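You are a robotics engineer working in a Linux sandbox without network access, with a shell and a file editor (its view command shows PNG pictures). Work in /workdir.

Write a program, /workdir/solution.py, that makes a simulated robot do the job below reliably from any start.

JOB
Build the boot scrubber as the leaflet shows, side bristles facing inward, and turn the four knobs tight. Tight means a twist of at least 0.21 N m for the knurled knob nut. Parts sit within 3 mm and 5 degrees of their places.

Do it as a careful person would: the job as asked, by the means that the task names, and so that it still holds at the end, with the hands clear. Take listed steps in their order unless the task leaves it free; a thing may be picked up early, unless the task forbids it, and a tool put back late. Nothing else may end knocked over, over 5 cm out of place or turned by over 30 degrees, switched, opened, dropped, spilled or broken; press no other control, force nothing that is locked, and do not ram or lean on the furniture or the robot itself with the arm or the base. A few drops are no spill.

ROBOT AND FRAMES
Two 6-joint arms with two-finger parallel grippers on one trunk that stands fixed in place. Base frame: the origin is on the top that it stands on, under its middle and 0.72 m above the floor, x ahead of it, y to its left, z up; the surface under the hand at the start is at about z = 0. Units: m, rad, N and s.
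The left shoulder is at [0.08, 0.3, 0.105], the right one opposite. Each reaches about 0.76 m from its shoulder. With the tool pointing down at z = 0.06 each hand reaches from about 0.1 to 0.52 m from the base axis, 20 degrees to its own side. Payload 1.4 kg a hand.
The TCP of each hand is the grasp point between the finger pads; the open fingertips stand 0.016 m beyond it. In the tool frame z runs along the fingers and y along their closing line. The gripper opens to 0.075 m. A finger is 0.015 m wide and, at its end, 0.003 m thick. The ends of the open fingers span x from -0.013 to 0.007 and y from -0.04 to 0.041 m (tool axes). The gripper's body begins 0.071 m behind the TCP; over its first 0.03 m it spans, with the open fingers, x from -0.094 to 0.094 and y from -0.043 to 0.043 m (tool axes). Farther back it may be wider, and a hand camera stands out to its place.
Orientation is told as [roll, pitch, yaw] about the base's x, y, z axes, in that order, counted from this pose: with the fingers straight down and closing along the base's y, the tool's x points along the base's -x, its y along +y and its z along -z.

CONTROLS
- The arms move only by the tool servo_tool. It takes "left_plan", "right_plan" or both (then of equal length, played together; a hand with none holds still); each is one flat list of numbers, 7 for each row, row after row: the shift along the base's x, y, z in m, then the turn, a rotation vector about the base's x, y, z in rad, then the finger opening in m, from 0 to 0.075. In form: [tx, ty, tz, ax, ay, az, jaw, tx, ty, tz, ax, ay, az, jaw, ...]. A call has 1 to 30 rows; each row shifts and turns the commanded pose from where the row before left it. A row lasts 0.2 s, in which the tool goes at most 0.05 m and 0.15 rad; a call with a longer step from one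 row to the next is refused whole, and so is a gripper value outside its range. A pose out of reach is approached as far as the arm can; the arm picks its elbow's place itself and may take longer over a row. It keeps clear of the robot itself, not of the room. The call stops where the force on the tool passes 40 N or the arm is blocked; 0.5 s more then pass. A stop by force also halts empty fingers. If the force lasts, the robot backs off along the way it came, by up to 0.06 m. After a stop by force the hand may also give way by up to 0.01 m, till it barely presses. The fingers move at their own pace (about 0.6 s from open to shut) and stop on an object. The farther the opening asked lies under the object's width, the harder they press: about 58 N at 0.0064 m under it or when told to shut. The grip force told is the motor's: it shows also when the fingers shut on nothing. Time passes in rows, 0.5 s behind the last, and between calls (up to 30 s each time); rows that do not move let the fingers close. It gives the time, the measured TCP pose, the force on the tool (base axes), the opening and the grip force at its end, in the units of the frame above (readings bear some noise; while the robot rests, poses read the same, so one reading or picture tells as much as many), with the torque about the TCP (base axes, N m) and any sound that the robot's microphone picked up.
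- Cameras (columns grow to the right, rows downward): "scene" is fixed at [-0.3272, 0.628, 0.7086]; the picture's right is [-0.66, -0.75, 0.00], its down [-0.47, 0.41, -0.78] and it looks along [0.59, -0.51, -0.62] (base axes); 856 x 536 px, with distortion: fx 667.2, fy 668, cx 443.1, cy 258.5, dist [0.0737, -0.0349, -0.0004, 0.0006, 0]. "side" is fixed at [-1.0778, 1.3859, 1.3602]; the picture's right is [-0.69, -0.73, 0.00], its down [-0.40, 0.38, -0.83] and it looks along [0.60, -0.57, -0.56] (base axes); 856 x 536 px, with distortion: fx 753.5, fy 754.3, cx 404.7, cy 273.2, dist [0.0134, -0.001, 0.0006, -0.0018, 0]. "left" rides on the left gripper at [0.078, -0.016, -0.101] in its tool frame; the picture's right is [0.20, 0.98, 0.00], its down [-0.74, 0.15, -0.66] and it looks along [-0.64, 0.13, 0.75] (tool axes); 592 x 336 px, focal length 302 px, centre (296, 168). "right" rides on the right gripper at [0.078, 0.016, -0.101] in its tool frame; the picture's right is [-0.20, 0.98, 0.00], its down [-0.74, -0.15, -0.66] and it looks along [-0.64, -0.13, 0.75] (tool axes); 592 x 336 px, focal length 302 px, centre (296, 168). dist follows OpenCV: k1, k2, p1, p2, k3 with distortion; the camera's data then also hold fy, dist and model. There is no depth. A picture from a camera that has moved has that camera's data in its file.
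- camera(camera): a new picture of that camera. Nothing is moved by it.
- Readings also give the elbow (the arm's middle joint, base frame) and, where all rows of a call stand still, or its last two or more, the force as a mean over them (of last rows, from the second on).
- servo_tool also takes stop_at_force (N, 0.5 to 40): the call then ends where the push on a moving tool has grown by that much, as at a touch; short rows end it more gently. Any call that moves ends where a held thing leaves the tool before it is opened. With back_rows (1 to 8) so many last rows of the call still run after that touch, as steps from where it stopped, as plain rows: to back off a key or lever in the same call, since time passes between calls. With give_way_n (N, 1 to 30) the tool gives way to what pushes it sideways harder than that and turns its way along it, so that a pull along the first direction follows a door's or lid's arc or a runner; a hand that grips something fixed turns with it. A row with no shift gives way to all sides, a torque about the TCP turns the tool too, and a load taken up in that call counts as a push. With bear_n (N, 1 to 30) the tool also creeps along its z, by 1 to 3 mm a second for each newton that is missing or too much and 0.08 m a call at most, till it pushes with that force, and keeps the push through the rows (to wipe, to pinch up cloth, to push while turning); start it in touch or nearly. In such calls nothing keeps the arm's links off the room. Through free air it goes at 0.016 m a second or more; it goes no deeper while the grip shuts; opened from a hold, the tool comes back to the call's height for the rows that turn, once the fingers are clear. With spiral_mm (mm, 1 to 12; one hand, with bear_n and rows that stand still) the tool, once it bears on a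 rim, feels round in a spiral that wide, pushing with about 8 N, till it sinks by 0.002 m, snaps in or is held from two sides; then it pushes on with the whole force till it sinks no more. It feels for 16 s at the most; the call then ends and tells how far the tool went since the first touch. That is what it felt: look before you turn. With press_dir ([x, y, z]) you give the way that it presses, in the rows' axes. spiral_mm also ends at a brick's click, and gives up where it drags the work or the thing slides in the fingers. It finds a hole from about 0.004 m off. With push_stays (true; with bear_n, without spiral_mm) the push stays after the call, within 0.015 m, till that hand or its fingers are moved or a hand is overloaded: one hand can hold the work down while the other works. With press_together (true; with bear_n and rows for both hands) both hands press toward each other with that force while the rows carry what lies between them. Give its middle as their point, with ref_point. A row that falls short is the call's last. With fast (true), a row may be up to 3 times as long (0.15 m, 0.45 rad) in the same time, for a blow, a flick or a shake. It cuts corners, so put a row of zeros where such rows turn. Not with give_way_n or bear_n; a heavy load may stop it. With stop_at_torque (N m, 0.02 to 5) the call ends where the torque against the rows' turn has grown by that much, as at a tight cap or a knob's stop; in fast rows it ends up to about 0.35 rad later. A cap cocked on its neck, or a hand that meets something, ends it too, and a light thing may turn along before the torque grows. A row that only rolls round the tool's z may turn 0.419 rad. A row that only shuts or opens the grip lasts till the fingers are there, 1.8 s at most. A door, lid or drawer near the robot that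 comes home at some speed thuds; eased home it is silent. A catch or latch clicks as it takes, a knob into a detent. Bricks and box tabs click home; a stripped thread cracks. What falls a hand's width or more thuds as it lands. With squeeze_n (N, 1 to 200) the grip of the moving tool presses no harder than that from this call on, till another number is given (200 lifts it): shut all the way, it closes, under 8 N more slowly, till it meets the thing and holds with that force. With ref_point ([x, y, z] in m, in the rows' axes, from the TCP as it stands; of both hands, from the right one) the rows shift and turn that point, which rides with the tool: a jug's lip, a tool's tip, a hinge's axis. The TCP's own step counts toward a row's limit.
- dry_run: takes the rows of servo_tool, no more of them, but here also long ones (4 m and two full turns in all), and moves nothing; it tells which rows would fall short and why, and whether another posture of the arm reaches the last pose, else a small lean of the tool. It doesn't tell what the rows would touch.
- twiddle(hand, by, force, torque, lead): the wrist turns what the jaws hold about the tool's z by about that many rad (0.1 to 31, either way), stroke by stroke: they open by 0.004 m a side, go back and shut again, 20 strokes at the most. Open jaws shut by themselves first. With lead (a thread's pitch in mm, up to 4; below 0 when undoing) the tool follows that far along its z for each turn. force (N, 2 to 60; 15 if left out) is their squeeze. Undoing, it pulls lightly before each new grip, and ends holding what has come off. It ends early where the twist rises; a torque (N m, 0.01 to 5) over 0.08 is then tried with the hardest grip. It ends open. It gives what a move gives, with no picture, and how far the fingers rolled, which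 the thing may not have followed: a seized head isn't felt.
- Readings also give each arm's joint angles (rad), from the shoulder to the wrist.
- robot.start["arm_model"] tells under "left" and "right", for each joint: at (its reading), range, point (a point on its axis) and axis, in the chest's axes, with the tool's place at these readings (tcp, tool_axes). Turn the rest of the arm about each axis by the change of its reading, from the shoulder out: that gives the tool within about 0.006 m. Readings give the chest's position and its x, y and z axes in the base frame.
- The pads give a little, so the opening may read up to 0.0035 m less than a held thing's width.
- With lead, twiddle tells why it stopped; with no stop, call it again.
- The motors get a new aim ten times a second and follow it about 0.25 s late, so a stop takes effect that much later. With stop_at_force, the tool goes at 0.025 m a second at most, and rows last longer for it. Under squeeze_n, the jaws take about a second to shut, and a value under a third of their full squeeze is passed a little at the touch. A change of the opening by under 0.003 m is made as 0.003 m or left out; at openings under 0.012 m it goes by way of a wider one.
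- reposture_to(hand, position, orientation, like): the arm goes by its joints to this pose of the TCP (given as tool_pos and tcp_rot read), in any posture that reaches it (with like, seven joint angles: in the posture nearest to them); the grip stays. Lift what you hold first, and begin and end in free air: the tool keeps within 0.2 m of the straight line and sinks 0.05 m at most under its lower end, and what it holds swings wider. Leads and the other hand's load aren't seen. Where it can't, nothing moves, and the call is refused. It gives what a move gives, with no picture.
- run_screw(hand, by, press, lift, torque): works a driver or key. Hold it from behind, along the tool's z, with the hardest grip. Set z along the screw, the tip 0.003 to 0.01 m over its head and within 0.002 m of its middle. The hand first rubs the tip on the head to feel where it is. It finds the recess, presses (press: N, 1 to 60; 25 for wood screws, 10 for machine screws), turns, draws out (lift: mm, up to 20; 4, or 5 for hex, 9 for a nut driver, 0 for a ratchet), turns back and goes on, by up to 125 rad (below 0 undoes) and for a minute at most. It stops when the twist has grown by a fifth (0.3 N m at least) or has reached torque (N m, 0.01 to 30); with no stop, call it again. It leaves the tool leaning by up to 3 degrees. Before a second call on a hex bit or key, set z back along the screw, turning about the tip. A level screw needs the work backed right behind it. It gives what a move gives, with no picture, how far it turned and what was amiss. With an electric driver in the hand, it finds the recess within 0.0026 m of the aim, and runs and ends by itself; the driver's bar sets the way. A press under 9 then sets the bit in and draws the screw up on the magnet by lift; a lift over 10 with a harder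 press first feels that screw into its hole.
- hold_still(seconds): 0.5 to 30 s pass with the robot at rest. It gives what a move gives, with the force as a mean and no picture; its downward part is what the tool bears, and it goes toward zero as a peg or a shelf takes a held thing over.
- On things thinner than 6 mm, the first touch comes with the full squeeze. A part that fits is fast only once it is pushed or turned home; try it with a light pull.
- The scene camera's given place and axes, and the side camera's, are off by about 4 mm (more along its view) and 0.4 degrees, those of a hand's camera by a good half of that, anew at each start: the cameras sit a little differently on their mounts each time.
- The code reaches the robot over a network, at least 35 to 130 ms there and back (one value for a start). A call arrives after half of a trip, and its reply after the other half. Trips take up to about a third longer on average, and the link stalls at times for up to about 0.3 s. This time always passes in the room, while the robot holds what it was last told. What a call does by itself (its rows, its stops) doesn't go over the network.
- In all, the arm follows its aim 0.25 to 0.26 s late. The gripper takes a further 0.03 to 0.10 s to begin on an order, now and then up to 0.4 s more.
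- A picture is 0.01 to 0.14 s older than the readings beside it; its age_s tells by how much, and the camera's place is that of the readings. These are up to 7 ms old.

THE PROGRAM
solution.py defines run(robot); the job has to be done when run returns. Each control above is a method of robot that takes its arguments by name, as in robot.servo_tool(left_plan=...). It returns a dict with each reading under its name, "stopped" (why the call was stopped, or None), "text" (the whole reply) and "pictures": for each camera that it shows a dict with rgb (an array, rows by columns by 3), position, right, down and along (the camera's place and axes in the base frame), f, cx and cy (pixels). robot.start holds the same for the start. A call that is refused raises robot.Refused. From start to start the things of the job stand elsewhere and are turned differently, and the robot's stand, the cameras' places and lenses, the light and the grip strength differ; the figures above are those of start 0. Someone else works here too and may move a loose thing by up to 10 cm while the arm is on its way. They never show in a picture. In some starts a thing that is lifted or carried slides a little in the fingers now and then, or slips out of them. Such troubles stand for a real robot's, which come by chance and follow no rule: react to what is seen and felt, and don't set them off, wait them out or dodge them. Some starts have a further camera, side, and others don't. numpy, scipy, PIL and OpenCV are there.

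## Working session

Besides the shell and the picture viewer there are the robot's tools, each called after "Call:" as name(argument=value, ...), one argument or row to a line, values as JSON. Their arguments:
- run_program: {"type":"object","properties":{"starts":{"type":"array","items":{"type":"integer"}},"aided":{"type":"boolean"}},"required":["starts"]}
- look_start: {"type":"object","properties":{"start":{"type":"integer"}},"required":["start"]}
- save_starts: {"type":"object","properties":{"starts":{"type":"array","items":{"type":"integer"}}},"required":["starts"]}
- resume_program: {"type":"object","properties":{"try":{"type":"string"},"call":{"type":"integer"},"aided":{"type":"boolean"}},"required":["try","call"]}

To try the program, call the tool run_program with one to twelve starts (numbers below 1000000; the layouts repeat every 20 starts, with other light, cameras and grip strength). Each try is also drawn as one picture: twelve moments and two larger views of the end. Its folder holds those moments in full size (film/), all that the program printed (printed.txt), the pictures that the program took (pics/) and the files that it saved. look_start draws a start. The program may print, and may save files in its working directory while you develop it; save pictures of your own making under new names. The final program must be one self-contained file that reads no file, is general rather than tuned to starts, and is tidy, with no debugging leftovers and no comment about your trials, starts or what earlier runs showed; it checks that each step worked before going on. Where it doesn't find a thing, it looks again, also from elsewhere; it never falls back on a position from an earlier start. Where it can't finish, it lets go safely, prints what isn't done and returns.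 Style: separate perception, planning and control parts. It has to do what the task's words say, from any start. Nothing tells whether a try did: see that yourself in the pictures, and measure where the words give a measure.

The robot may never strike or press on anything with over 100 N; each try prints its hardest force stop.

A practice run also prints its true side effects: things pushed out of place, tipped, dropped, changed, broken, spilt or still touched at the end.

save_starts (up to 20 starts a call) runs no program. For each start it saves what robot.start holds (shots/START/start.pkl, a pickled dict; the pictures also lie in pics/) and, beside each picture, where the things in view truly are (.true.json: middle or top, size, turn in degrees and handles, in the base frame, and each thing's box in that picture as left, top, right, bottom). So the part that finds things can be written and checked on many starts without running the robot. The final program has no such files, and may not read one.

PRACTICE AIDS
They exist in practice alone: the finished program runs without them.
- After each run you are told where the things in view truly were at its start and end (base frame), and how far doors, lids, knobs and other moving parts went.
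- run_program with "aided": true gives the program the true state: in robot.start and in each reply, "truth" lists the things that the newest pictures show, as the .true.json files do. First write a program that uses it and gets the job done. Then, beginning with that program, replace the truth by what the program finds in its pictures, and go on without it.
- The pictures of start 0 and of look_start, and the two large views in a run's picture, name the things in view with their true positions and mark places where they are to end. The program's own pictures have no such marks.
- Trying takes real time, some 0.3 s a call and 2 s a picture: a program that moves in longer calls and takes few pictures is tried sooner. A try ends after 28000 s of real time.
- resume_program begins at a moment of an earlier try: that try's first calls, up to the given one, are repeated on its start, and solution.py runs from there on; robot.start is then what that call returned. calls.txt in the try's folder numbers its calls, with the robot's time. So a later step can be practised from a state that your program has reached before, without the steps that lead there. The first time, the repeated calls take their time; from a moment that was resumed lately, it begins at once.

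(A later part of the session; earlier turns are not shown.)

View /workdir/runs/021_start84/film.png

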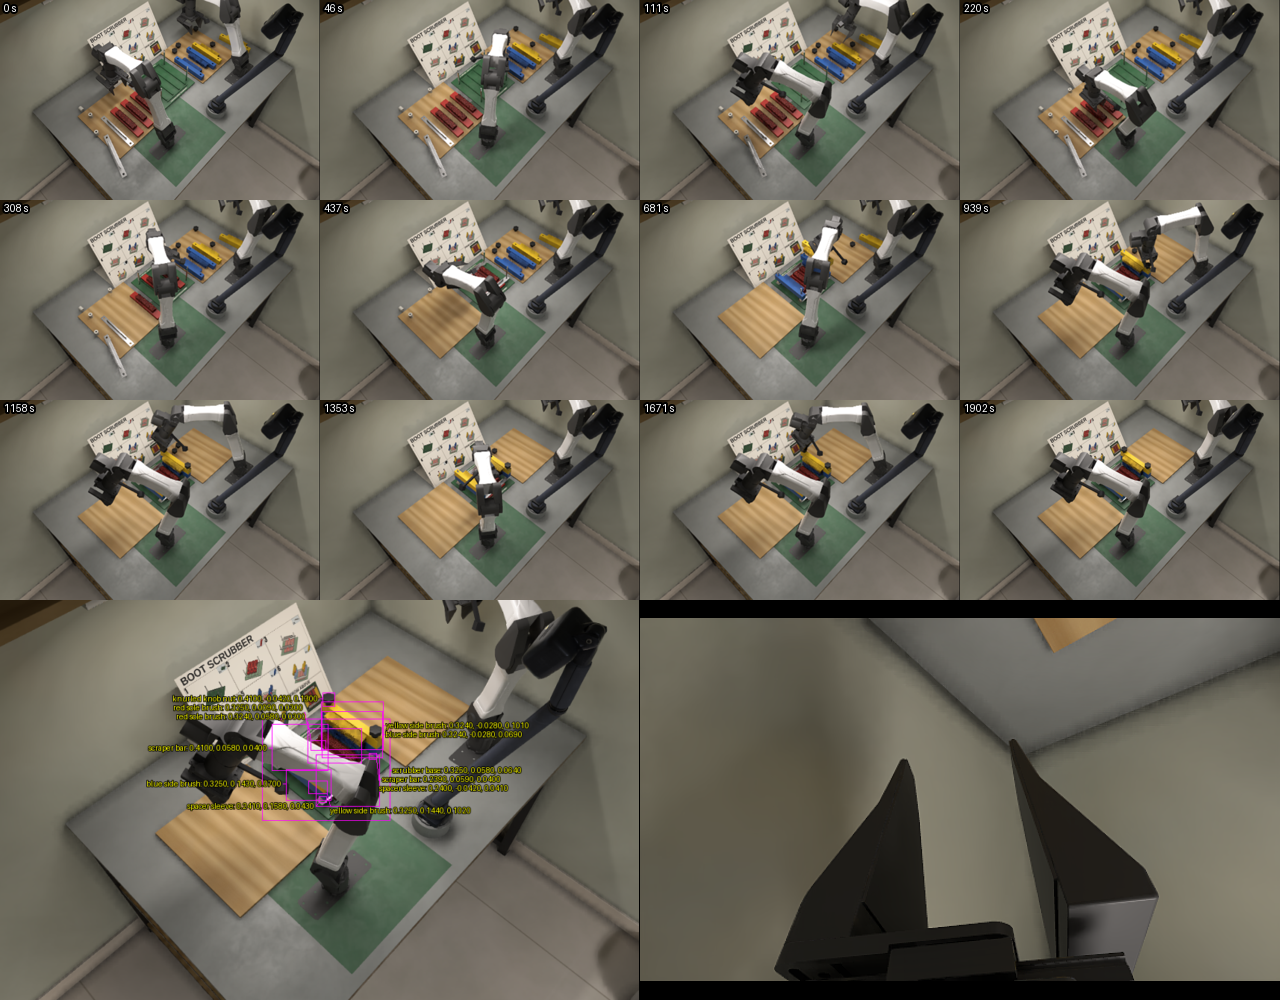

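```bash
cd /workdir; sed -n 745,900p runs/021_start84/notes.txt | grep -v "travel\|checkpoint" | cut -c1-170; sed -n 255,442p src/j_build.py
```

```text
[ 858 1462.4  161] turn 0 None 128 twist 0.03 off [-0.3  0.1 -1.1] [-2.7 -0.4  0.2] 
[ 863 1474.0  161] turn 1 None 127 twist 0.06 off [-0.5 -0.3 -0.3] [ 0.7 -0.4  0.5] 
[ 868 1486.1  161] turn 2 None 127 twist 0.08 off [-0.2  0.3 -0.3] [-2.7 -0.3 -1.7] 
[ 873 1497.8  161] turn 3 None 127 twist -0.02 off [-0.4 -0.1 -0.2] [ 0.2 -0.2  0.4] 
[ 876 1503.2  161]    base 0.83 96 [ 0.9 -0.4  0.2  0.1 -0.1  0.1] 1.3
[ 876 1503.2  161] knob 0.83 46 counted 123.4 miss [ 0.  -0.8  0.8]
[ 879 1509.8  162] turn 4 None 127 twist 0.03 off [-0.1  1.7 -0.5] [-1.9 -1.   0.2] 
[ 885 1522.1  162] turn 5 None 127 twist 0.09 off [ 0.2  2.3 -0.9] [-6.2  1.4  0.2] 
[ 890 1534.0  162] turn 6 None 127 twist 0.01 off [-0.1  0.6 -0.4] [-0.4 -0.2 -0.6] 
[ 895 1545.7  162] turn 7 None 127 twist -0.0 off [-0.3  0.9 -1. ] [3.3 0.1 0.8] 
[ 898 1551.1  162]    base 0.81 90 [ 0.8 -0.3  0.4  0.1 -0.1  0.2] 1.2
[ 898 1551.1  162] knob 0.88 47 counted 121.7 miss [ 0.2 -0.5  0.5]
[ 901 1557.5  162] turn 8 None 127 twist 0.02 off [-0.1  0.7 -0.4] [-1.  -0.1 -0.1] 
[ 906 1569.2  162] turn 9 None 127 twist 0.06 off [-0.1  0.4 -0.1] [-2.7  0.6 -0.5] 
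[ 911 1580.8  162] turn 10 None 127 twist 0.04 off [-0.6 -0.8  0.1] [-3.8  0.   0.8] 
[ 917 1593.4  162] turn 11 None 127 twist 0.1 off [ 0.2  1.6 -1.6] [-6.7  1.7  0.1] 
[ 920 1598.8  162]    base 0.8 91 [ 1.1 -0.5  0.4  0.1 -0.1  0.1] 1.5
[ 920 1598.8  162] knob 0.89 47 counted 119.9 miss [ 0.5 -0.1  0.2]
[ 923 1605.5  163] turn 12 None 127 twist 0.12 off [ 0.1  0.1 -1. ] [-7.4  0.7  0.8] 
[ 928 1616.6  163] turn 13 None 104 twist 0.07 off [-0.4  0.4 -0.2] [-1.9  0.4  0.7] 
[ 931 1622.5  163] stroke right [414.6 -43.4 119.1] 6 -262 120
[ 933 1627.3  163]    base 0.84 266 [-1.5  2.2  1.6  0.2 -0.   0.2] 3.0
[ 933 1627.3  163] knob 0.83 46 counted 119.1 miss [ 0.1 -0.6 -1. ]
[ 938 1639.4  163] turn 0 None 121 twist 0.02 off [ 2.7 -2.7 -1.1] [-1.4 -3.6 -0.3] 
[ 945 1656.5  163] turn 1 None 120 twist 0.03 off [ 3.5 -2.9 -0.6] [-1.  -3.4  0.1] 
[ 952 1673.2  163] turn 2 None 120 twist 0.14 off [ 3.  -2.5 -1.3] [ 0.2 -1.1  0.8] 
[ 957 1690.3  163] TEXT ['stopped in row 27 (right hand): the torque grew by the amount asked; the commanded pose is now the measured one']
[ 957 1690.3  163]   lean 0.01 lag [0. 0. 0.] yaw -162.3 [0.1 0.  0.8] [-0.02, -0.6, -0.54, -0.35, -0.04, 0.05]
[ 958 1691.3  163]   lean 0.56 lag [-0.1 -0.1  3.7] yaw -162.5 [ 0.5 -3.6  0.1] [-0.83, -0.32, 0.13, 0.22, 0.03, -0.51]
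[ 958 1691.3  163] turn 3 stopped in row 27 (right hand): the torque grew by the amoun 80 twist 0.01 off [ 3.7 -0.9 -0.2] [ 0.5 -3.6  0.1] tight
[ 960 1693.8  163] TIGHTENED 441 True
[ 960 1693.8  163] stroke right [244.6 -43.  119.1] 5 -217 172
[ 962 1700.2  164]    base 0.75 214 [-2.   0.4  0.5  0.3  0.1 -0. ] 1.9
[ 962 1700.2  164] knob 0.92 47 counted 119.1 miss [-0.5  0.2 -1. ]
[ 966 1714.8  164] turn 0 None 172 twist 0.1 off [ 2.1 -1.2 -0.8] [1.9 3.  0. ] 
[ 973 1736.4  164] turn 1 None 172 twist 0.07 off [ 3.2 -1.7 -1.3] [1.8 0.2 0.4] 
[ 979 1759.5  164] TEXT ['stopped in row 14 (right hand): the torque grew by the amount asked; the commanded pose is now the measured one']
[ 979 1759.5  164]   lean -0.03 lag [0. 0. 0.] yaw -175.5 [-1.2 -0.2  0.4] [0.25, -0.11, 0.13, 0.25, 0.08, -0.02]
[ 980 1760.5  164]   lean 0.53 lag [-0.1  0.1  2.8] yaw -177.0 [1.8 1.2 1.6] [0.26, -0.65, -1.13, -0.78, -0.23, -0.37]
[ 981 1761.3  164]   lean 0.46 lag [-0.1  0.   2.7] yaw -177.5 [ 0.6 -0.6  0.4] [0.19, -0.01, 0.04, 0.14, 0.03, -0.49]
[ 981 1761.3  164] turn 2 stopped in row 14 (right hand): the torque grew by the amoun 140 twist -0.03 off [ 5.  -1.4 -0.5] [ 0.6 -0.6  0.4] tight
[ 983 1763.4  164] TIGHTENED 484 True
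[ 983 1763.4  164] rise right 12.00000000000001
[ 985 1767.9  164] stroke left [415.  156.6 119.1] 6 -315 127
[ 987 1770.8  164]    base 0.81 77 [ 0.8 -0.3  0.8  0.  -0.  -0. ] 0.9
[ 987 1770.8  164] knob 0.86 45 counted 119.1 miss [ 0.7 -0.4 -0.2]
[ 991 1776.8  164] TEXT ['stopped in row 5 (left hand): the torque grew by the amount asked; the commanded pose is now the measured one']
[ 991 1776.8  164]   lean -0.03 lag [0. 0. 0.] yaw -144.5 [-0.7 -0.4  0. ] [0.26, 0.18, 0.29, 0.31, 0.07, -0.13]
[ 992 1777.8  164]   lean 0.34 lag [-0.1 -0.2  1.2] yaw -147.5 [ 4.9 -3.9  3.4] [0.38, -0.33, -1.54, -0.88, 0.01, 0.31]
[ 993 1778.6  164]   lean 0.35 lag [ 0.  -0.1  1.4] yaw -149.2 [ 5.3 -4.4  3.7] [0.49, -0.67, -2.0, -1.28, -0.09, 0.44]
[ 994 1779.4  164]   lean 0.22 lag [ 0.  -0.   1.7] yaw -150.7 [ 0.2 -1.6  1.3] [0.31, -0.6, -0.69, -0.39, -0.19, 0.33]
[ 995 1780.2  164]   lean 0.24 lag [-0.1 -0.1  1.9] yaw -153.0 [ 0.1 -0.3  2.1] [-0.15, -0.74, -0.62, -0.1, 0.12, 0.22]
[ 996 1781.0  165]   lean 0.32 lag [-0.2 -0.   2.4] yaw -155.1 [ 0.2 -2.9  1.5] [0.68, -0.55, -0.77, -0.43, -0.32, 0.42]
[ 997 1781.8  165]   lean 0.3 lag [-0.2  0.1  2.4] yaw -157.2 [ 0.8 -1.3 -0.3] [0.05, 0.11, -0.23, -0.34, -0.04, 0.35]
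[ 998 1782.5  165]   lean 0.54 lag [-0.2 -0.1  2.2] yaw -159.4 [ 6.1 -5.3  3.7] [0.51, -0.45, -2.11, -1.39, -0.07, 0.58]
[ 999 1783.3  165]   lean 0.35 lag [-0.1 -0.1  2.1] yaw -160.1 [ 2.  -2.5  1.8] [0.27, -0.38, -0.96, -0.58, -0.06, 0.38]
[1000 1784.1  165]   lean 0.43 lag [-0.1 -0.1  2.3] yaw -161.7 [ 2.1 -3.3  1.4] [0.46, 0.0, -0.71, -0.44, -0.03, 0.4]
[1001 1784.9  165]   lean 0.33 lag [-0.2  0.   2.2] yaw -162.3 [-0.1 -1.   2.2] [0.03, -0.86, -0.77, -0.23, -0.08, 0.38]
[1002 1785.7  165]   lean 0.42 lag [-0.3  0.2  2.5] yaw -163.9 [ 1.8 -1.4  1.2] [-0.17, -0.3, -0.77, -0.52, 0.11, 0.44]
[1003 1786.5  165]   lean 0.35 lag [-0.2  0.3  2.8] yaw -164.1 [ 0.5 -1.   1. ] [-0.07, -0.49, -0.63, -0.4, -0.12, 0.44]
[1004 1787.3  165]   lean 0.38 lag [-0.3  0.1  2.5] yaw -166.1 [-0.7 -0.8  0.3] [-0.01, -0.18, -0.08, 0.0, -0.06, 0.4]
[1005 1788.1  165]   lean 0.47 lag [-0.3  0.1  2.8] yaw -167.5 [ 3.7 -4.2  2.7] [0.51, -0.57, -1.66, -1.1, -0.06, 0.54]
[1006 1788.8  165]   lean 0.44 lag [-0.1  0.   2.4] yaw -168.4 [ 0.8 -2.6  2.1] [0.37, -0.48, -0.78, -0.29, 0.16, 0.37]
[1006 1788.8  165] turn 0 stopped in row 5 (left hand): the torque grew by the amount  33 twist -0.03 off [ 0.7  1.  -0.8] [ 0.8 -2.6  2.1] tight
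[1008 1791.2  165] TIGHTENED 33 True
[1008 1791.2  165] stroke left [245.  157.  119.1] 5 -322 142
[1010 1793.5  165]    base 0.86 197 [ 0.4  0.5  1.1  0.  -0.1 -0.1] 0.8
[1010 1793.5  165] knob 0.9 49 counted 119.1 miss [ 0.3 -0.3 -0.9]
[1015 1808.6  165] turn 0 None 141 twist 0.1 off [-0.3  0.8 -0.6] [ 0.2 -1.2 -0.6] 
[1020 1824.9  165] TEXT ['stopped in row 22 (left hand): the torque grew by the amount asked; the commanded pose is now the measured one']
[1020 1824.9  165]   lean -0.03 lag [0. 0. 0.] yaw 154.4 [ 0.9 -2.1  2.1] [0.3, -0.36, -0.93, -0.45, -0.19, 0.03]
[1021 1825.9  165]   lean 0.29 lag [-0.1  0.2  2.2] yaw 152.4 [-2.9 -2.3  0.4] [0.52, 0.01, 0.29, 0.41, -0.07, 0.37]
[1022 1826.8  165]   lean 0.34 lag [-0.   0.1  2.5] yaw 150.4 [-4.7  0.6  0.8] [0.16, -0.38, 0.7, 0.99, 0.09, 0.37]
[1023 1827.6  165]   lean 0.34 lag [-0.   0.1  2.4] yaw 148.5 [ 0.8 -2.   0.8] [-0.08, 0.08, -0.42, -0.25, -0.11, 0.39]
[1024 1828.4  165]   lean 0.33 lag [-0.1  0.2  2.5] yaw 146.8 [-2.  -1.2  0.2] [0.15, -0.1, 0.15, 0.22, 0.24, 0.35]
[1025 1829.3  165]   lean 0.32 lag [-0.1  0.2  2.6] yaw 144.9 [-2.  -0.3 -0.4] [-0.01, 0.01, 0.41, 0.34, 0.26, 0.32]
[1026 1830.1  165]   lean 0.43 lag [-0.1  0.3  2.9] yaw 143.2 [-4.5  0.4 -0.3] [0.08, -0.23, 0.81, 0.82, 0.09, 0.48]
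[1027 1830.9  165]   lean 0.3 lag [-0.1  0.3  2.8] yaw 142.7 [-2.1 -1.5 -0.2] [0.25, 0.04, 0.28, 0.25, 0.05, 0.36]
[1028 1831.7  165]   lean 0.37 lag [-0.1  0.3  2.9] yaw 140.6 [-3.6 -0.6  0.9] [0.2, -0.31, 0.35, 0.64, 0.06, 0.44]
[1029 1832.4  165]   lean 0.36 lag [0.  0.3 2.7] yaw 138.8 [-3.5  1.   0.1] [-0.09, -0.27, 0.63, 0.73, -0.0, 0.4]
[1030 1833.2  165]   lean 0.38 lag [-0.1  0.2  2.8] yaw 137.1 [ 1.7 -2.1  1.7] [-0.22, -0.25, -0.99, -0.62, 0.17, 0.37]
[1031 1834.0  165]   lean 0.36 lag [-0.   0.3  3.2] yaw 135.9 [-1.1 -1.4  0.7] [0.04, -0.17, -0.17, 0.01, 0.19, 0.38]
[1032 1834.8  165]   lean 0.37 lag [-0.1  0.3  3.3] yaw 134.2 [-0.4 -1.6  1.1] [-0.03, -0.28, -0.46, -0.2, 0.16, 0.38]
[1033 1835.6  165]   lean 0.38 lag [-0.2  0.3  3.3] yaw 132.6 [-1.8 -1.8  0.3] [0.18, -0.18, -0.07, 0.02, 0.25, 0.41]
[1034 1836.3  165]   lean 0.5 lag [0.  0.4 3.5] yaw 131.2 [-5.1  2.3 -0.5] [-0.26, -0.45, 1.01, 1.0, 0.23, 0.53]
[1035 1837.2  165]   lean 0.4 lag [-0.1  0.4  3.5] yaw 130.7 [-1.7 -2.  -0.7] [0.18, 0.09, 0.18, 0.01, 0.13, 0.45]
[1035 1837.2  165] turn 1 stopped in row 22 (left hand): the torque grew by the amount 87 twist -0.03 off [-0.7 -0.3  0.6] [-1.7 -2.  -0.7] tight
[1037 1839.3  165] TIGHTENED 228 True
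[1037 1839.3  165] rise left 12.00000000000001
[1039 1844.0  166] stroke right [414.6 -43.4 117.6] 6 -262 120
[1041 1848.8  166]    base 0.84 256 [-1.5  2.4  1.3  0.4 -0.1  0.2] 3.0
[1041 1848.8  166] knob 0.73 39 counted 117.6 miss [ 0.3 -0.1 -0.4]
[1045 1853.4  166] TEXT ['stopped in row 3 (right hand): the torque grew by the amount asked; the commanded pose is now the measured one']
[1045 1853.4  166]   lean -0.16 lag [0. 0. 0.] yaw -83.2 [-3.6 -0.2  0.2] [0.72, -0.88, -0.13, 0.08, -0.2, 0.0]
[1046 1854.5  166]   lean 0.4 lag [-0.1 -0.3  1.9] yaw -86.2 [7.4 2.7 3. ] [-0.62, -0.56, -1.96, -1.6, 0.09, -0.51]
[1047 1855.3  166]   lean 0.22 lag [-0.3 -0.3  2.2] yaw -86.4 [-0.1 -0.4 -0.2] [0.11, -0.22, -0.18, -0.22, 0.05, -0.32]
[1048 1856.0  166]   lean 0.48 lag [-0.2 -0.4  2.7] yaw -88.5 [5.  1.3 3.9] [-0.39, -1.15, -1.82, -1.09, -0.05, -0.51]
[1049 1856.8  166]   lean 0.35 lag [-0.2 -0.3  3. ] yaw -88.8 [ 0.1 -0.3  0.5] [0.22, -0.52, -0.44, -0.32, 0.04, -0.46]
[1050 1857.6  166]   lean 0.46 lag [-0.4 -0.4  3.6] yaw -89.9 [2.1 0.  2.1] [-0.09, -0.91, -1.07, -0.63, 0.08, -0.57]
[1051 1858.4  166]   lean 0.71 lag [-0.2 -0.6  3.6] yaw -90.4 [7.4 0.2 4.6] [-1.19, -1.39, -2.32, -1.47, 0.16, -0.79]
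[1051 1858.4  166] turn 0 stopped in row 3 (right hand): the torque grew by the amount 8 twist -0.16 off [ 0.4  0.9 -1.5] [7.4 0.2 4.6] tight
[1053 1860.4  166] TIGHTENED 8 True
[1053 1860.4  166] stroke right [244.6 -43.  117.4] 5 -217 172
[1053 1860.4  166] rise right 4.0000000000000036
[1056 1864.9  166]    base 0.74 208 [-2.1  0.1  0.2  0.2  0.1 -0. ] 2.0
[1056 1864.9  166] knob 0.92 40 counted 117.4 miss [-0.2  0.3 -0.3]
[1060 1869.5  166] TEXT ['stopped in row 3 (right hand): the torque grew by the amount asked; the commanded pose is now the measured one']
[1060 1869.5  166]   lean -0.05 lag [0. 0. 0.] yaw -37.4 [ 0.3  0.7 -0.2] [-0.01, 0.4, 0.2, 0.13, 0.0, 0.09]
[1061 1870.5  166]   lean 0.69 lag [ 0.1 -0.1  3.8] yaw -37.9 [5.7 3.7 4.4] [-0.18, -0.37, -1.85, -0.91, 0.36, -0.78]
[1061 1870.5  166] turn 0 stopped in row 3 (right hand): the torque grew by the amount 1 twist -0.05 off [ 0.8 -0.3 -0.3] [5.7 3.7 4.4] tight
[1063 1872.6  166] TIGHTENED 1 True
[1063 1872.6  166] rise right 8.000000000000007
[1065 1879.2  167] stroke left [415.  156.6 119. ] 6 -315 127
[1067 1882.1  167]    base 0.82 76 [ 1.8 -0.3  0.5  0.  -0.1  0.1] 2.0
[1067 1882.1  167] knob 0.86 45 counted 119.0 miss [ 0.3 -0.4  0.1]
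[1071 1886.3  167] TEXT ['stopped in row 3 (left hand): the torque grew by the amount asked; the commanded pose is now the measured one']
[1071 1886.3  167]   lean -0.07 lag [0. 0. 0.] yaw -135.7 [-2.8  1.4 -0.7] [-0.05, -0.16, 0.53, 0.47, 0.1, -0.08]
[1072 1887.2  167]   lean 0.31 lag [-0.1  0.1  2.1] yaw -138.1 [ 2.  -1.4  1.6] [-0.08, -0.34, -0.76, -0.45, 0.04, 0.32]
[1073 1888.0  167]   lean 0.52 lag [-0.1  0.   2.2] yaw -140.0 [ 7.1 -4.7  4.4] [0.19, -0.67, -2.3, -1.5, -0.0, 0.58]
[1074 1888.8  167]   lean 0.33 lag [-0.1  0.   2.2] yaw -140.5 [ 2.8 -2.3  2.4] [0.11, -0.53, -1.16, -0.68, 0.01, 0.37]
[1075 1889.6  167]   lean 0.39 lag [-0.1  0.2  2.3] yaw -142.4 [ 1.6 -2.3  1.4] [0.21, -0.3, -0.76, -0.49, -0.1, 0.42]
[1076 1890.4  167]   lean 0.33 lag [-0.1 -0.1  2.1] yaw -144.1 [ 1.8 -2.7  3.6] [0.38, -0.85, -1.2, -0.39, -0.12, 0.31]
[1077 1891.2  167]   lean 0.4 lag [-0.2  0.3  2.6] yaw -145.6 [ 1.5 -2.1  1.8] [0.14, -0.34, -0.73, -0.35, -0.06, 0.39]
[1078 1892.0  167]   lean 0.4 lag [-0.1  0.3  2.6] yaw -147.1 [ 0.2 -2.3  2.5] [0.39, -0.68, -0.73, -0.14, -0.17, 0.38]
[1079 1892.8  167]   lean 0.45 lag [-0.1  0.3  2.6] yaw -148.7 [ 2.4 -2.7  2.4] [0.18, -0.49, -1.09, -0.6, -0.1, 0.47]
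[1080 1893.5  167]   lean 0.37 lag [-0.   0.3  2.5] yaw -149.2 [ 1.4 -1.2  2.3] [-0.13, -0.61, -0.84, -0.32, 0.07, 0.35]
[1081 1894.3  167]   lean 0.49 lag [0.1 0.1 2.7] yaw -150.8 [ 4.7 -4.4  2.6] [0.43, -0.39, -1.69, -1.22, -0.13, 0.58]
[1082 1895.1  167]   lean 0.37 lag [0.1 0.2 2.8] yaw -151.2 [ 0.6 -2.1  1.2] [0.29, -0.3, -0.54, -0.29, -0.05, 0.37]
[1083 1895.9  167]   lean 0.47 lag [0.1 0.  2.9] yaw -152.8 [ 1.2 -1.7  1.5] [-0.03, -0.23, -0.55, -0.23, 0.0, 0.43]
[1084 1896.7  167]   lean 0.47 lag [ 0.1 -0.   2.3] yaw -153.9 [ 6.3 -5.1  3.7] [0.48, -0.32, -1.98, -1.28, 0.04, 0.45]
[1084 1896.7  167] turn 0 stopped in row 3 (left hand): the torque grew by the amount  19 twist -0.07 off [-0.6 -0.4 -1.2] [ 6.3 -5.1  3.7] tight
[1086 1899.0  167] TIGHTENED 19 True
[1087 1901.5  167] END
        return (inverse(correction) @ knob.pose + fit.pose)[:3, 3] / 2

    def lean_on(self, arm, axis):
        """Turns the held knob on by small steps, and tells whether the twist has reached what makes it tight."""
        tool, lacking = arm.pose, self.TIGHT
        for _ in range(20):
            before, lacking = lacking, self.TIGHT - arm.twist(axis)
            note('  lean', round(arm.twist(axis), 2), 'lag', rotation_vector(arm.pose[:3, :3] @ tool[:3, :3].T) / DEG, 'yaw', round(heading(arm.pose) / DEG, 1), arm.reading('wrist_force'), jt(arm))  #DBG
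            if max(before, lacking) <= 0 or lacking < -self.NOISE:
                return True
            tool = turn_about(axis, -UP * (lacking / self.STIFFNESS + 1.5 * DEG if lacking > 0 else 0.5 * DEG)) @ tool
            if arm.move(tool, touching=True):
                break
        return False

    def screw(self, knob, most, pace):
        """Turns a knob clockwise, stroke by stroke, till it is tight but by `most` at the most. Gives the angle."""
        seat = frame([*knob.pose[:2, 3], NUT.seats[0][2, 3]])
        stroke = longest_stroke([arm.reach for arm in self.scout.arms], seat, self.scene.terrain(knob))
        if stroke is None:
            raise Failure("a knob is out of reach")
        arm = self.scout.arm_of(stroke.reach)
        note('stroke', arm.side, knob.pose[:3, 3] / MM, NUT.grasps.index(stroke.grasp), round(stroke.first / DEG), round(stroke.angle / DEG))  #DBG
        arm.jaw, total = KNOB_OPENING, 0.0
        arm.travel(arm.reach.hover(level(*knob.pose[:3, 3], stroke.first) @ stroke.grasp.pose, 0.018, 0.04), self.scene.terrain())
        for count in range(int(most / stroke.angle) + 6):
            if count % 4 == 0:
                axis = self.see_knob(arm, knob)
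            tool = level(*axis, stroke.first) @ stroke.grasp.pose
            arm.settle(tool, step=0.015)
            arm.grip(0, squeeze_n=self.GRIP)
            if abs(arm.opening - stroke.grasp.width) > 4 * MM:
                arm.grip(KNOB_OPENING)
                raise Setback("the fingers didn't get hold of the knob")
            angle = min(stroke.angle, most - total)
            _, stop = arm.swing(tool, axis, -angle, -PITCH * angle / TURN, touching=True, pace=pace, stop_at_torque=self.SNUG)
            twist = arm.twist(axis)  #DBG
            knob.tight = bool(stop) and knob.pose[2, 3] < seat[2, 3] + 4 * MM and self.lean_on(arm, axis)
            turned = (0.3 - heading(arm.pose @ inverse(tool))) % TURN - 0.3
            note('turn', count, stop and stop[:60], round(turned / DEG), 'twist', round(twist, 2), 'off', (arm.pose @ inverse(stroke.grasp.pose))[:3, 3] / MM - axis / MM, arm.reading('wrist_force'), 'tight' * knob.tight)  #DBG
            arm.grip(KNOB_OPENING)
            total, fall = total + turned, shift(z=-PITCH * turned / TURN)
            axis, knob.pose = carry(fall, axis), fall @ knob.pose
            if knob.tight or total > most - 15 * DEG:
                arm.go(arm.reach.hover(arm.pose, 0.018, 0.04), step=0.02)
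                return total
            arm.swing(level(*axis, stroke.first - turned) @ stroke.grasp.pose, axis, turned)
        raise Setback("the knob turns hard")


# =============================================================================
# Control: the job
# =============================================================================

class Builder:
    """Chooses step after step from what is known of the scene, and recovers from setbacks."""

    PATIENCE = 40           # steps without a further part on the scrubber; a setback counts threefold
    SLACK = 1.1 * MM        # left under each knob till all are on, since one that presses alone tips up the bar

    def __init__(self, robot):
        link = Link(robot)
        self.scout = Scout(link, [Arm(link, side) for side in ("left", "right")])
        self.scene, self.fitter, self.turner = self.scout.scene, Fitter(self.scout), Turner(self.scout)
        self.setbacks = Counter()       # that each part, and each pair of reach and grasp, has led to

    def plan(self, kind):
        """A transfer of a part of a kind, and its first leg. Parts that lie in the way come first."""
        scene, reaches = self.scene, [arm.reach for arm in self.scout.arms]
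        if scene.missing() and (self.scout.interest.max() > 0.5 or not scene.loose(kind)):
            self.scout.find_missing(2 if scene.loose(kind) else 3)
        loose = scene.loose(kind)
        if not loose:
            raise Failure(f"no further {kind.name} was found")
        for parts, lifted in [*[([part], [part]) for part in loose if scene.astray(part)], (loose, [])]:
            transfer = Transfer(kind, scene, scene.terrain(*lifted))
            choice = transfer.choose(reaches, parts, self.setbacks)
            if choice:
                return transfer, choice
        for part in loose:
            self.scout.lose(part)
        self.scout.interest += 0.5
        self.setbacks[kind] += 1
        raise (Setback if self.setbacks[kind] < 4 else Failure)(f"no way was found to take a {kind.name} to its seat")

    def advance(self, kind):
        """Takes a part of a kind, and fits it or sets it down where it can be taken better."""
        transfer, (part, reach, grasp, stop) = self.plan(kind)
        arm = self.scout.arm_of(reach)
        note('PICK', arm.side, describe(part), 'grasp', kind.grasps.index(grasp), 'cost', round(transfer.cost, 1), round(stop.cost, 1))  #DBG
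        try:
            self.fitter.pick(arm, part, grasp, stop)
            transfer.terrain = self.scene.terrain(part)
            stop = transfer.destination(reach, Grasp(inverse(arm.held), grasp.width, precise=grasp.precise))
            if np.isinf(stop.cost):
                raise Setback(f"the {kind.name} can't be brought anywhere as it is held")
            note('TO', stop.seat is not None, stop.pose[:3, 3] / MM, round(stop.cost, 1))  #DBG
            (self.fitter.set_down if stop.seat is None else self.fitter.fit)(arm, stop)
        except Setback:
            self.setbacks.update([part, (reach, grasp)])
            if self.setbacks[part] > 1 and arm.load is None and part in self.scene.loose(kind) and not self.scene.astray(part):
                self.scout.lose(part)
            raise

    def excess(self, knob):
        """The angle by which a knob can be turned before only its slack is left."""
        return (knob.pose[2, 3] - NUT.seats[0][2, 3] - self.SLACK) / PITCH * TURN

    def run_down(self, knob):
        self.turner.screw(knob, self.excess(knob), 1.0)

    def tighten(self, knob):
        """Turns a knob tight. If it gives, the others may have come loose, and are tried again in turn."""
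        turned = self.turner.screw(knob, 3 * TURN, 0.45)
        note('TIGHTENED', round(turned / DEG), knob.tight)  #DBG
        for other in self.scene.fitted(NUT):
            other.tight &= other is knob or turned < 20 * DEG
        self.scene.parts.sort(key=lambda part: part is knob)

    def next_step(self):
        """What is to be done next, as a function with its argument; None when the job is done."""
        knobs = [knob for knob in self.scene.fitted(NUT) if not knob.tight]
        steps = [(self.run_down, knob) for knob in knobs if self.excess(knob) > 45 * DEG]
        steps += [(self.advance, kind) for kind in KINDS if self.scene.open_seats(kind)]
        return next(iter(steps + [(self.tighten, knob) for knob in knobs]), None)

    def free_hands(self):
        for arm in self.scout.arms:
            if arm.load:
                self.fitter.unload(arm)
            arm.rise(self.scene.terrain())

    def withdraw(self):
        self.free_hands()
        for arm in self.scout.arms:
            self.scout.park(arm)

    def persist(self, *actions):
        """Does some actions, from the first again after a setback."""
        for _ in range(4):
            try:
                for action in actions:
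                    action()
                return
            except Setback as setback:
                print(f"{setback}; trying again")
                note('SETBACK in recovery', setback)  #DBG
                last = setback
        raise Failure(last)

    def build(self):
        self.persist(self.scout.find_base); checkpoint(self)  #DBG
        #REL self.persist(self.scout.find_base)
        self.scout.find_missing(3)
        efforts = Counter()
        while step := self.next_step():
            checkpoint(self)  #DBG
            stage = len(self.scene.fitted(*KINDS))
            efforts[stage] += 1
            if efforts[stage] > self.PATIENCE:
                raise Failure("trying again doesn't help")
            try:
                step[0](step[1])
            except Setback as setback:
                print(f"{setback}; trying again")
                note('SETBACK', setback)  #DBG
                efforts[stage] += 2
                self.persist(self.free_hands, self.scout.follow_base)

    def undone(self):
        """What is still to do, in words."""
        counts = {f"{kind.name} to fit": len(kind.seats) - len(self.scene.fitted(kind)) for kind in KINDS}
        counts["knob to turn tight"] = len(NUT.seats) - sum(knob.tight for knob in self.scene.fitted(NUT))
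        return ", ".join(f"{count} x {task}" for task, count in counts.items() if count)


def run(robot):
    builder = Builder(robot)
    try:
        builder.build()
        print("The boot scrubber is built, and its four knobs are tight.")
    except Exception as trouble:        # whatever it is, the hands are to end empty and clear
        print(f"Giving up: {trouble}. Not done: {builder.undone()}.")
        note('FAILURE', trouble, '' if isinstance(trouble, Failure) else 'CRASH ' + traceback.format_exc())  #DBG
    try:
        builder.persist(builder.withdraw)
    except Failure as failure:
        print(f"The hands couldn't be taken clear: {failure}.")
```

```bash
cd /workdir; sed -n 654,672p runs/021_start91/notes.txt | cut -c1-200; cat src/h_arm.py; sed -n 1,247p src/f_plan.py
```

```text
[ 688 1198.3  146] stroke left [237.1 157.8 125.2] 4 -278 240
[ 688 1198.3  146] travel left [237.1 157.8 170.2] 15
[ 690 1201.6  146]    base 0.91 164 [-0.3  0.1 -1.   0.1  0.  -0.1] 0.5
[ 690 1201.6  146] knob 0.98 50 counted 125.2 miss [ 0.5 -0.6  1. ]
[ 695 1213.5  146] turn 0 None 240 twist 0.08 off [ 0.7  1.  -0.4] [ 1.3 -2.7  4.4] 
[ 702 1233.3  146] turn 1 None 239 twist 0.02 off [0.1 0.4 0.2] [1.3 0.1 0.9] 
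[ 710 1253.4  146] turn 2 None 240 twist 0.03 off [ 0.4  0.8 -0.3] [ 0.3 -2.1  0.5] 
[ 717 1272.8  147] turn 3 None 240 twist 0.09 off [-0.   0.2 -0.2] [ 3.4 -2.9  3.2] 
[ 721 1282.2  147]    base 0.86 151 [-0.9 -0.1 -0.7  0.1  0.  -0.2] 1.4
[ 721 1282.2  147] knob 0.9 49 counted 121.9 miss [ 0.6 -0.5  0.8]
[ 725 1292.3  147] turn 4 None 240 twist 0.04 off [ 0.4  0.3 -0.5] [ 1.7 -2.1  3. ] 
[ 732 1311.1  147] turn 5 None 239 twist 0.02 off [ 0.4  0.1 -0.4] [ 2.  -0.1  1.8] 
[ 740 1331.2  147] turn 6 None 239 twist 0.03 off [ 0.4  0.  -0.3] [-0.4  0.8  0.6] 
[ 747 1346.0  147] turn 7 None 79 twist 0.05 off [ 0.6 -0.9 -0.2] [ 0.9  1.3 -0.1] 
[ 749 1348.2  147] checkpoint 749
[ 749 1348.2  156] rise left 12.00000000000001
[ 750 1357.8  156] travel left [283.5 407.2 265.5] 15
[ 751 1360.4  156] PICK right knob [ 488.3 -389.3   19.2] yaw 36 tilt 0 grasp 4 cost 3.9 0.2
[ 751 1360.4  156] travel right [ 488.3 -389.3   77.7] 19
# =============================================================================
# Control of one arm
# =============================================================================

class Setback(Exception):
    """A step didn't work, but may when it is tried anew."""


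class Failure(Exception):
    """The job can't be finished."""


class Link:
    """The robot with its newest readings."""

    def __init__(self, robot):
        self.robot, self.readings = robot, robot.start

    def call(self, name, **arguments):
        try:
            self.readings = getattr(self.robot, name)(**arguments)
        except self.robot.Refused as refusal:
            raise Setback(f"a move was refused: {refusal}") from None
        return self.readings

    def picture(self, camera):
        return self.robot.camera(camera=camera)["pictures"][camera]


class Arm:
    """Moves one tool through true poses and takes its camera's pictures."""

    ROWS_A_CALL = 30
    TURN_A_ROW = 0.13

    def __init__(self, link, side):
        self.link, self.side = link, side
        start = link.robot.start
        self.calibration = Calibration(Chain(start["arm_model"][side], np.array(start["chest position"])))
        view = self.view(start["pictures"][side])
        self.reach = Reach(self.calibration, inverse(self.pose) @ view.pose, view)
        self.jaw = OPEN
        self.load, self.held = None, None       # the part in the fingers, and its pose in the tool's frame
        self.origin = None                      # the tool's pose when it took that part
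        self.aim = self.read_pose       # where the tool would come to rest, as read, with nothing in its way

    def reading(self, name):
        return np.array(self.link.readings[f"{self.side}_{name}"])

    @property
    def joints(self):
        return self.reading("joint angles")[JOINTS]

    @property
    def read_pose(self):
        return frame(self.reading("tool_pos"), Rotation.from_euler("xyz", self.reading("tcp_rot")).as_matrix() @ TOOL_DOWN)

    @property
    def pose(self):
        return self.calibration.correction(self.joints) @ self.read_pose

    @property
    def opening(self):
        return float(self.reading("opening"))

    def twist(self, point):
        """The torque on the tool about the upright through a point."""
        return (self.reading("wrist_torque") + np.cross(self.pose[:3, 3] - point, self.reading("wrist_force")))[2]

    def play(self, rows, **options):
        """Sends rows of (shift, turn, jaw), and tells why they were stopped, if they were."""
        for first in range(0, len(rows), self.ROWS_A_CALL):
            plan = [float(value) for row in rows[first:first + self.ROWS_A_CALL] for value in row]
            reply = self.link.call("servo_tool", **{f"{self.side}_plan": plan}, **options)
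            if reply["stopped"] or "out of reach" in reply["text"]:
                return reply["stopped"] or "out of reach"
        return None

    def rows(self, poses, step, pace):
        """Rows that go through true poses, easing in and out. `pace` is a share of the full speed, or one for each pose."""
        path = [self.aim] + [self.calibration.reading(pose) for pose in poses]
        lengths = np.max([np.divide(gap(a, b), (step, self.TURN_A_ROW)) for a, b in zip(path, path[1:])], 1) / pace + 1e-6
        marks = np.r_[0, np.cumsum(lengths)]
        for count in itertools.count(1):
            strides = np.minimum(np.minimum(np.arange(count) + 1, count - np.arange(count)) * 0.4, 1)
            if strides.sum() >= marks[-1]:
                break
        places = np.interp(np.cumsum(strides) / strides.sum() * marks[-1], marks, np.arange(len(marks)))
        stops = path[:1] + [blend(path[int(p)], path[min(int(p) + 1, len(poses))], p % 1) for p in places]
        return [[*(b[:3, 3] - a[:3, 3]), *rotation_vector(b[:3, :3] @ a[:3, :3].T), self.jaw] for a, b in zip(stops, stops[1:])]

    def move(self, *poses, step=0.04, pace=1.0, touching=False, **options):
        """Goes through true poses, and tells why it didn't get there, if so. With `touching`, something may hold it off."""
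        stop = self.play(self.rows(poses, step, pace), **options)
        distance, angle = gap(self.pose, poses[-1])
        held_back = not touching and (distance > 25 * MM or angle > 10 * DEG)
        self.aim = blend(self.calibration.reading(poses[-1]), self.read_pose, 1 if stop else 0 if touching or held_back else 0.7)
        return stop or ("something held it back" if held_back else None)

    def go(self, *poses, **options):
        """A move that nothing should stop."""
        stop = self.move(*poses, **options)
        if stop:
            raise Setback(f"the {self.side} arm was stopped: {stop}")

    def swing(self, tool, axis, angle, rise=0.0, **options):
        """Turns the tool from a pose about the upright through a point. Gives the last pose, and what `move` does."""
        poses = [shift(z=rise * share) @ turn_about(axis, UP * angle * share) @ tool
                 for share in np.linspace(0, 1, int(abs(angle) / 0.15) + 2)[1:]]
        return poses[-1], self.move(*poses, **options)

    def points(self):
        """Points all over the hand and its load, in the tool's frame."""
        points = self.reach.hand(max(self.jaw, self.opening))
        return np.vstack([points, carry(self.held, self.load.kind.shape.skin)]) if self.load else points

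    def rise(self, terrain):
        """Goes straight up, if the hand or its load isn't clear of everything."""
        goal = self.reach.above(self.pose, self.points(), terrain)
        if gap(goal, self.pose)[0] > 1 * MM:
            note('rise', self.side, (goal - self.pose)[2, 3] / MM)  #DBG
            self.move(shift(z=2 * MM) @ goal, step=0.015, touching=True)

    def travel(self, goal, terrain, margin=0.02):
        self.rise(terrain)
        path = self.reach.route(self.joints, goal, self.points(), terrain, margin)
        note('travel', self.side, goal[:3, 3] / MM, path and len(path))  #DBG
        if path is None:
            raise Setback(f"the {self.side} arm has no free way")
        self.go(*path, pace=np.clip(terrain.room(np.array(path), self.points()) / 0.02, 0.4, 1))

    def settle(self, goal, **options):
        """Goes to a pose in free air, and makes good what the joints' friction leaves."""
        for _ in range(2):
            self.go(goal, **options)
            distance, angle = gap(self.pose, goal)
            if distance < 1 * MM and angle < 0.6 * DEG or distance > 6 * MM:
                break

    def grip(self, jaw, **options):
        self.jaw = float(np.clip(jaw, 0, OPEN))
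        return self.play([[0] * 6 + [self.jaw]], **options)

    def is_empty(self):
        """Shuts the fingers, and tells whether there is nothing between them."""
        self.grip(0)
        return self.opening < 1.5 * MM

    def view(self, picture):
        tool = self.pose
        return View(picture, self.calibration.camera(self.joints, camera_pose(picture)),
                    [*fingers(tool, self.opening), (PALM, tool)])

    def look(self):
        return self.view(self.link.picture(self.side))


# =============================================================================
# Planning: free room, routes and places to look from
# =============================================================================

STAGE_EDGE = 0.155      # the bench nearer than this is bare, and parts can be set down on it


class Terrain:
    """The heights of bodies over the bench. What is free stays free when it rises."""

    CELL = 2 * MM
    LOW, HIGH = np.array([-0.25, -0.75]), np.array([0.7, 0.75])
    MARGINS = np.array([0, 2, 4, 6, 10, 14, 20, 30]) * MM

    def __init__(self, bodies):
        self.size = np.round((self.HIGH - self.LOW) / self.CELL).astype(int)
        heights = np.full(self.size, -1, np.float32)
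        for shape, pose in bodies:
            for solid in shape.bodies:
                cells = np.clip((carry(pose, solid.corners)[:, :2] - self.LOW) / self.CELL, 0, self.size - 1).astype(int)
                window = tuple(slice(low, high + 1) for low, high in zip(cells.min(0), cells.max(0)))
                x, y = (low + (index[..., None] + 0.5) * self.CELL for low, index in zip(self.LOW, np.ogrid[window]))
                a, b, c, d = (solid.planes @ inverse(pose)).T
                c = np.where(np.abs(c) < 1e-6, 1e-6, c)
                levels = -(a * x + b * y + d) / c
                top, bottom = levels[..., c > 0].min(-1), levels[..., c < 0].max(-1)
                heights[window] = np.maximum(heights[window], np.where(top > bottom, top, -1))
        kernels = itertools.cycle([cv2.getStructuringElement(kind, (3, 3)) for kind in (cv2.MORPH_RECT, cv2.MORPH_CROSS)])
        self.maps = [heights]
        for width in np.diff(self.MARGINS):
            for _ in range(round(width / self.CELL)):
                heights = cv2.dilate(heights, next(kernels))
            self.maps.append(heights)
        self.maps = np.reshape(self.maps, (len(self.maps), -1))

    def room(self, poses, points):
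        """For each pose: the least room, up to the widest margin, that the points it carries have."""
        rooms = np.full(len(poses), self.MARGINS[-1])
        for first in range(0, len(poses), 200):
            x, y, z = carry_all(poses[first:first + 200], points).transpose(1, 0, 2)
            rows, columns = (np.clip(((place - np.float32(low)) / self.CELL).astype(np.int32), 0, size - 1)
                             for place, low, size in zip((x, y), self.LOW, self.size))
            cells = rows * self.size[1] + columns
            near = np.nonzero(z - self.maps[-1][cells] < self.MARGINS[-1])
            spare = np.minimum(z[near] - self.maps[:, cells[near]], self.MARGINS[:, None]).max(0)
            np.minimum.at(rooms, first + near[0], spare)
        return rooms


class Scene:
    """What is known of the things on the bench."""

    def __init__(self, feet):
        self.fixtures = [(MAST, np.eye(4)), (WALLS, np.eye(4)), *[(ARM_FOOT, shift(*foot[:2])) for foot in feet]]
        self.base, self.leaflet = None, None
        self.parts = []
        self.vacant = []        # places (x, y) on the boards from which big parts have been taken
        self.phantoms = []      # bodies of parts that a closer look didn't show

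    @property
    def marks(self):
        """Points along the edges of the base."""
        return carry(self.base, BASE.points[::12])

    def bodies(self, *without):
        standing = [(BASE, self.base), (LEAFLET, self.leaflet)] if self.base is not None else []
        return self.fixtures + standing + [part.body for part in self.parts if part not in without]

    def terrain(self, *without):
        return Terrain(self.bodies(*without))

    def move_base(self, pose):
        for part in self.parts:
            if part.fitted:
                part.pose = pose @ inverse(self.base) @ part.pose
        self.base = pose

    def vacate(self, place):
        if all(np.linalg.norm(place - other) > 0.03 for other in self.vacant):
            self.vacant.append(place)

    def loose(self, kind):
        return [part for part in self.parts if part.kind is kind and not part.fitted]

    def fitted(self, *kinds):
        return [part for part in self.parts if part.kind in kinds and part.fitted]

    def astray(self, part):
        """Whether a loose part lies on the scrubber or on the stage, where it is in the way."""
        return part.middle[0] < STAGE_EDGE or (np.abs(carry(inverse(self.base), part.middle)[:2]) < BASE.box.max(0)[:2]).all()

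    def credit(self, kind, pose):
        """How far a find is to be believed: not at all off the bench, and the less the more often it was wrong before."""
        refuted = sum(shape is kind.shape and overlaps(shape, pose, [(shape, other)]) and abs(pose[2, 2] - other[2, 2]) < 0.5
                      for shape, other in self.phantoms)
        return on_bench(pose) / (1 + refuted)

    def open_seats(self, kind):
        taken = [part.middle for part in self.fitted(kind)]
        seats = [self.base @ seat for seat in kind.seats]
        return [seat for seat in seats if all(np.linalg.norm(carry(seat, kind.shape.middle) - at) > 0.02 for at in taken)]

    def missing(self):
        counts = {kind: len(kind.seats) - sum(part.kind is kind for part in self.parts) for kind in KINDS}
        return {kind: count for kind, count in counts.items() if count > 0}


def on_bench(poses):
    return ((poses[..., :2, 3] > BENCH[0]) & (poses[..., :2, 3] < BENCH[1])).all(-1)


def lowest(poses, points):
    return (poses[:, 2, :3] @ points.T).min(1) + poses[:, 2, 3]


def drawn_back(tools, distance):
    """Tool poses moved as nearly upward as the plane of the pads allows."""
    closing, moved = tools[..., :3, 1], tools.copy()
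    moved[..., :3, 3] += distance * unit(UP - closing[..., 2:] * closing)
    return moved


class Reach:
    """Where one arm can put its hand, and how it gets there."""

    PACE = np.array([0.12, 0.12, 0.12, 0.14, 0.14, 0.14])     # rad of each joint in a row
    CRUISING_HEIGHT = 0.045

    def __init__(self, calibration, mount, view):
        """`mount` is the camera's pose in the tool's frame, and `view` one of its views with the fingers open."""
        self.calibration, self.mount, self.view = calibration, mount, view
        self.clear = cv2.erode(view.clear, np.ones((21, 21)), borderValue=0)
        self.body = np.vstack([PALM.skin[PALM.skin[:, 2] > -0.135], WRIST.bodies[0].skin(18 * MM), carry(mount, CAMERA.skin)])
        self.corners = np.vstack([PALM.corners, WRIST.corners, carry(mount, CAMERA.corners)])
        self.high = calibration.solve(shift(0.25, 0, 0.2) @ frame(calibration.chain.foot) @ turn(Y_AXIS, -25 * DEG)
                                      @ frame(axes=TOOL_DOWN))[0]
        self.random = np.random.default_rng(0)
        self.lookouts = self.scatter(90000)

    def hand(self, opening):
        """Points all over the hand, in the tool's frame."""
        return np.vstack([self.body, *[carry(pose, shape.skin) for shape, pose in fingers(np.eye(4), opening)]])

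    def scatter(self, count):
        """Those of so many random poses, well above the bench, that the tool reaches with ease."""
        bearing, radius, height, yaw, lean, towards = self.random.uniform(
            (-2.6, 0.12, 0.09, -np.pi, 0, -np.pi), (2.6, 0.52, 0.3, np.pi, 1.0, np.pi), (count, 6)).T
        poses = np.tile(np.eye(4), (count, 1, 1))
        leaning = Rotation.from_rotvec(lean[:, None] * np.c_[np.cos(towards), np.sin(towards), 0 * lean])
        poses[:, :3, :3] = (leaning * Rotation.from_rotvec(yaw[:, None] * UP)).as_matrix() @ TOOL_DOWN
        poses[:, :2, 3] = self.calibration.chain.foot[:2] + radius[:, None] * np.c_[np.cos(bearing), np.sin(bearing)]
        poses[:, 2, 3] = height
        poses = poses[on_bench(poses) & (self.forearm_room(poses) > 0.03)]
        return poses[(self.calibration.solve(poses)[1] > 0.25) & (lowest(poses, self.corners) > 0.1)]

    def forearm_room(self, tools):
        """How far the forearm stays from the mast, which leans back between the arms."""
        chain = self.calibration.chain
        x, y, _, _ = (tools @ np.r_[chain.wrist, 1]).T
        return np.maximum(x - 0.03, y * np.sign(chain.foot[1]) - 0.07)

    def effort(self, start, ends):
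        """About how many rows it takes from one set of joint angles to others."""
        return np.abs((ends - start) / self.PACE).max(-1)

    def strain(self, tools, opening, terrain, floor=0.0, slack=4 * MM):
        """What it costs to have the hand at each pose: infinitely much where it can't be there."""
        tips = np.vstack([carry(pose, shape.corners) for shape, pose in fingers(np.eye(4), opening)])
        spare = lowest(tools, self.corners) - floor - 6 * MM
        able = np.flatnonzero((lowest(tools, tips) > floor) & (spare > 0) & (self.forearm_room(tools) > 0))
        ease = self.calibration.solve(tools[able])[1]
        able, ease, points = able[ease > 0.04], ease[ease > 0.04], self.hand(opening)
        room = terrain.room(tools[able], points[::7])
        close = (room > 0) & (room < terrain.MARGINS[-1])
        room[close] = terrain.room(tools[able[close]], points)
        costs = np.full(len(tools), np.inf)
        costs[able] = np.where(room > 1.5 * MM, 6 * np.exp(-room / slack) + 2 * np.exp(-ease / 0.07), np.inf)
        costs[able] += 3 * np.exp(-spare[able] / (6 * MM))
        return costs + 2 * np.maximum(np.linalg.norm(tools[:, :2, 3] - self.calibration.chain.foot[:2], axis=1) - 0.35, 0)

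    def hover(self, tool, least, most):
        """The tool drawn back from what it straddles by as much as it reaches with ease."""
        poses = np.array([drawn_back(tool, distance) for distance in np.linspace(most, least, 8)])
        return poses[np.argmax(np.minimum(self.calibration.solve(poses)[1], 0.15))]

    def above(self, tool, points, terrain):
        """The tool raised till the points on the hand are clear of everything, or as nearly as it reaches."""
        poses = np.array([shift(z=height) @ tool for height in np.arange(0, 0.16, 0.004)])
        poses = poses[:1 + np.cumprod(self.calibration.solve(poses[1:])[1] > 0.02).sum()]
        return poses[np.argmax(np.minimum(terrain.room(poses, points), 0.0139))]

    def route(self, start, goal, points, terrain, margin=0.02):
        """Tool poses that lead from joint angles to a pose, keeping the points on the hand clear; None if none do."""
        end = self.calibration.solve(goal)[0]

        def raised(joints, share):
            return joints + share * (self.high - joints) * [0, 1, 1, 1, 1, 0]

        def lifted(joints, height):
            higher, ease = self.calibration.solve(shift(z=height) @ self.calibration.tool(joints))
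            return higher if ease > 0 or height < 0.01 else lifted(joints, height - 0.01)

        def rooms(path):
            poses = np.array([self.calibration.tool(joints) for joints in path])
            return poses, np.array([terrain.room(poses, points), lowest(poses, points) - self.CRUISING_HEIGHT, self.forearm_room(poses)])

        def length(stops):
            return sum(self.effort(a, b) + 0.01 * np.abs(b - a).sum() for a, b in zip(stops, stops[1:]))

        shares = (0, 0.25, 0.5, 1)
        options = [[start, raised(start, a), raised(end, b), end] for a in shares for b in shares]
        leaving, arriving = lifted(start, 0.06), lifted(end, 0.06)
        for far in self.calibration.solve(self.random.choice(self.lookouts, 60))[0]:
            along, aside = self.random.uniform(0, 1, (2, 6))
            near = start + along * (end - start)
            options += [[start, far, end], [start, raised(start, 0.5), far, raised(end, 0.5), end],
                        [start, leaving, near + aside[1] * (far - near) * [aside[0] / 2, 1, 1, 1, 1, aside[5] / 2], arriving, end]]
        at_ends = rooms([start, end])[1] - 0.003
        best, least_want = None, margin - 0.006
        for stops in sorted(options[:16], key=length) + sorted(options[16:], key=length):
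            path = np.vstack([np.linspace(a, b, int(1.5 * self.effort(a, b)) + 2)[1:] for a, b in zip(stops, stops[1:])])
            poses, room = rooms(path)
            away = np.array([self.effort(start, path), self.effort(end, path)])
            needed = np.minimum(margin, (at_ends[..., None] + 0.002 * away).min(1))
            want = (needed - room).max()
            if want < least_want and (room >= np.minimum(needed, 0.004)).all():
                best, least_want = [*poses[:-1], goal], want
            if least_want <= 0:
                break
        return best

    def sights(self, tools, points):
        """How well the camera shows each point when the tool is at each pose."""
        cameras = tools @ self.mount
        x, y, depth = carry_all(np.linalg.inv(cameras), points).transpose(1, 0, 2)
        pixels = self.view.centre + self.view.focal * np.stack([x, y], -1) / np.maximum(depth, 1e-3)[..., None]
        distance = np.sqrt(x ** 2 + y ** 2 + depth ** 2)
        steepness = (cameras[:, 2, 3, None] - points[:, 2]) / distance
        quality = np.clip(steepness * 2.5 - 1.1, 0, 1) * np.clip(1.9 - distance / 0.28, 0, 1)
        return sample(self.clear, np.clip(pixels, -9, 999)) * quality

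    def best_lookouts(self, merits, terrain, margin, count=1):
        """The indices of the best lookouts that have room."""
        order = np.argsort(-merits)[:300]
        return order[terrain.room(self.lookouts[order], self.hand(OPEN)) >= margin][:count]
```

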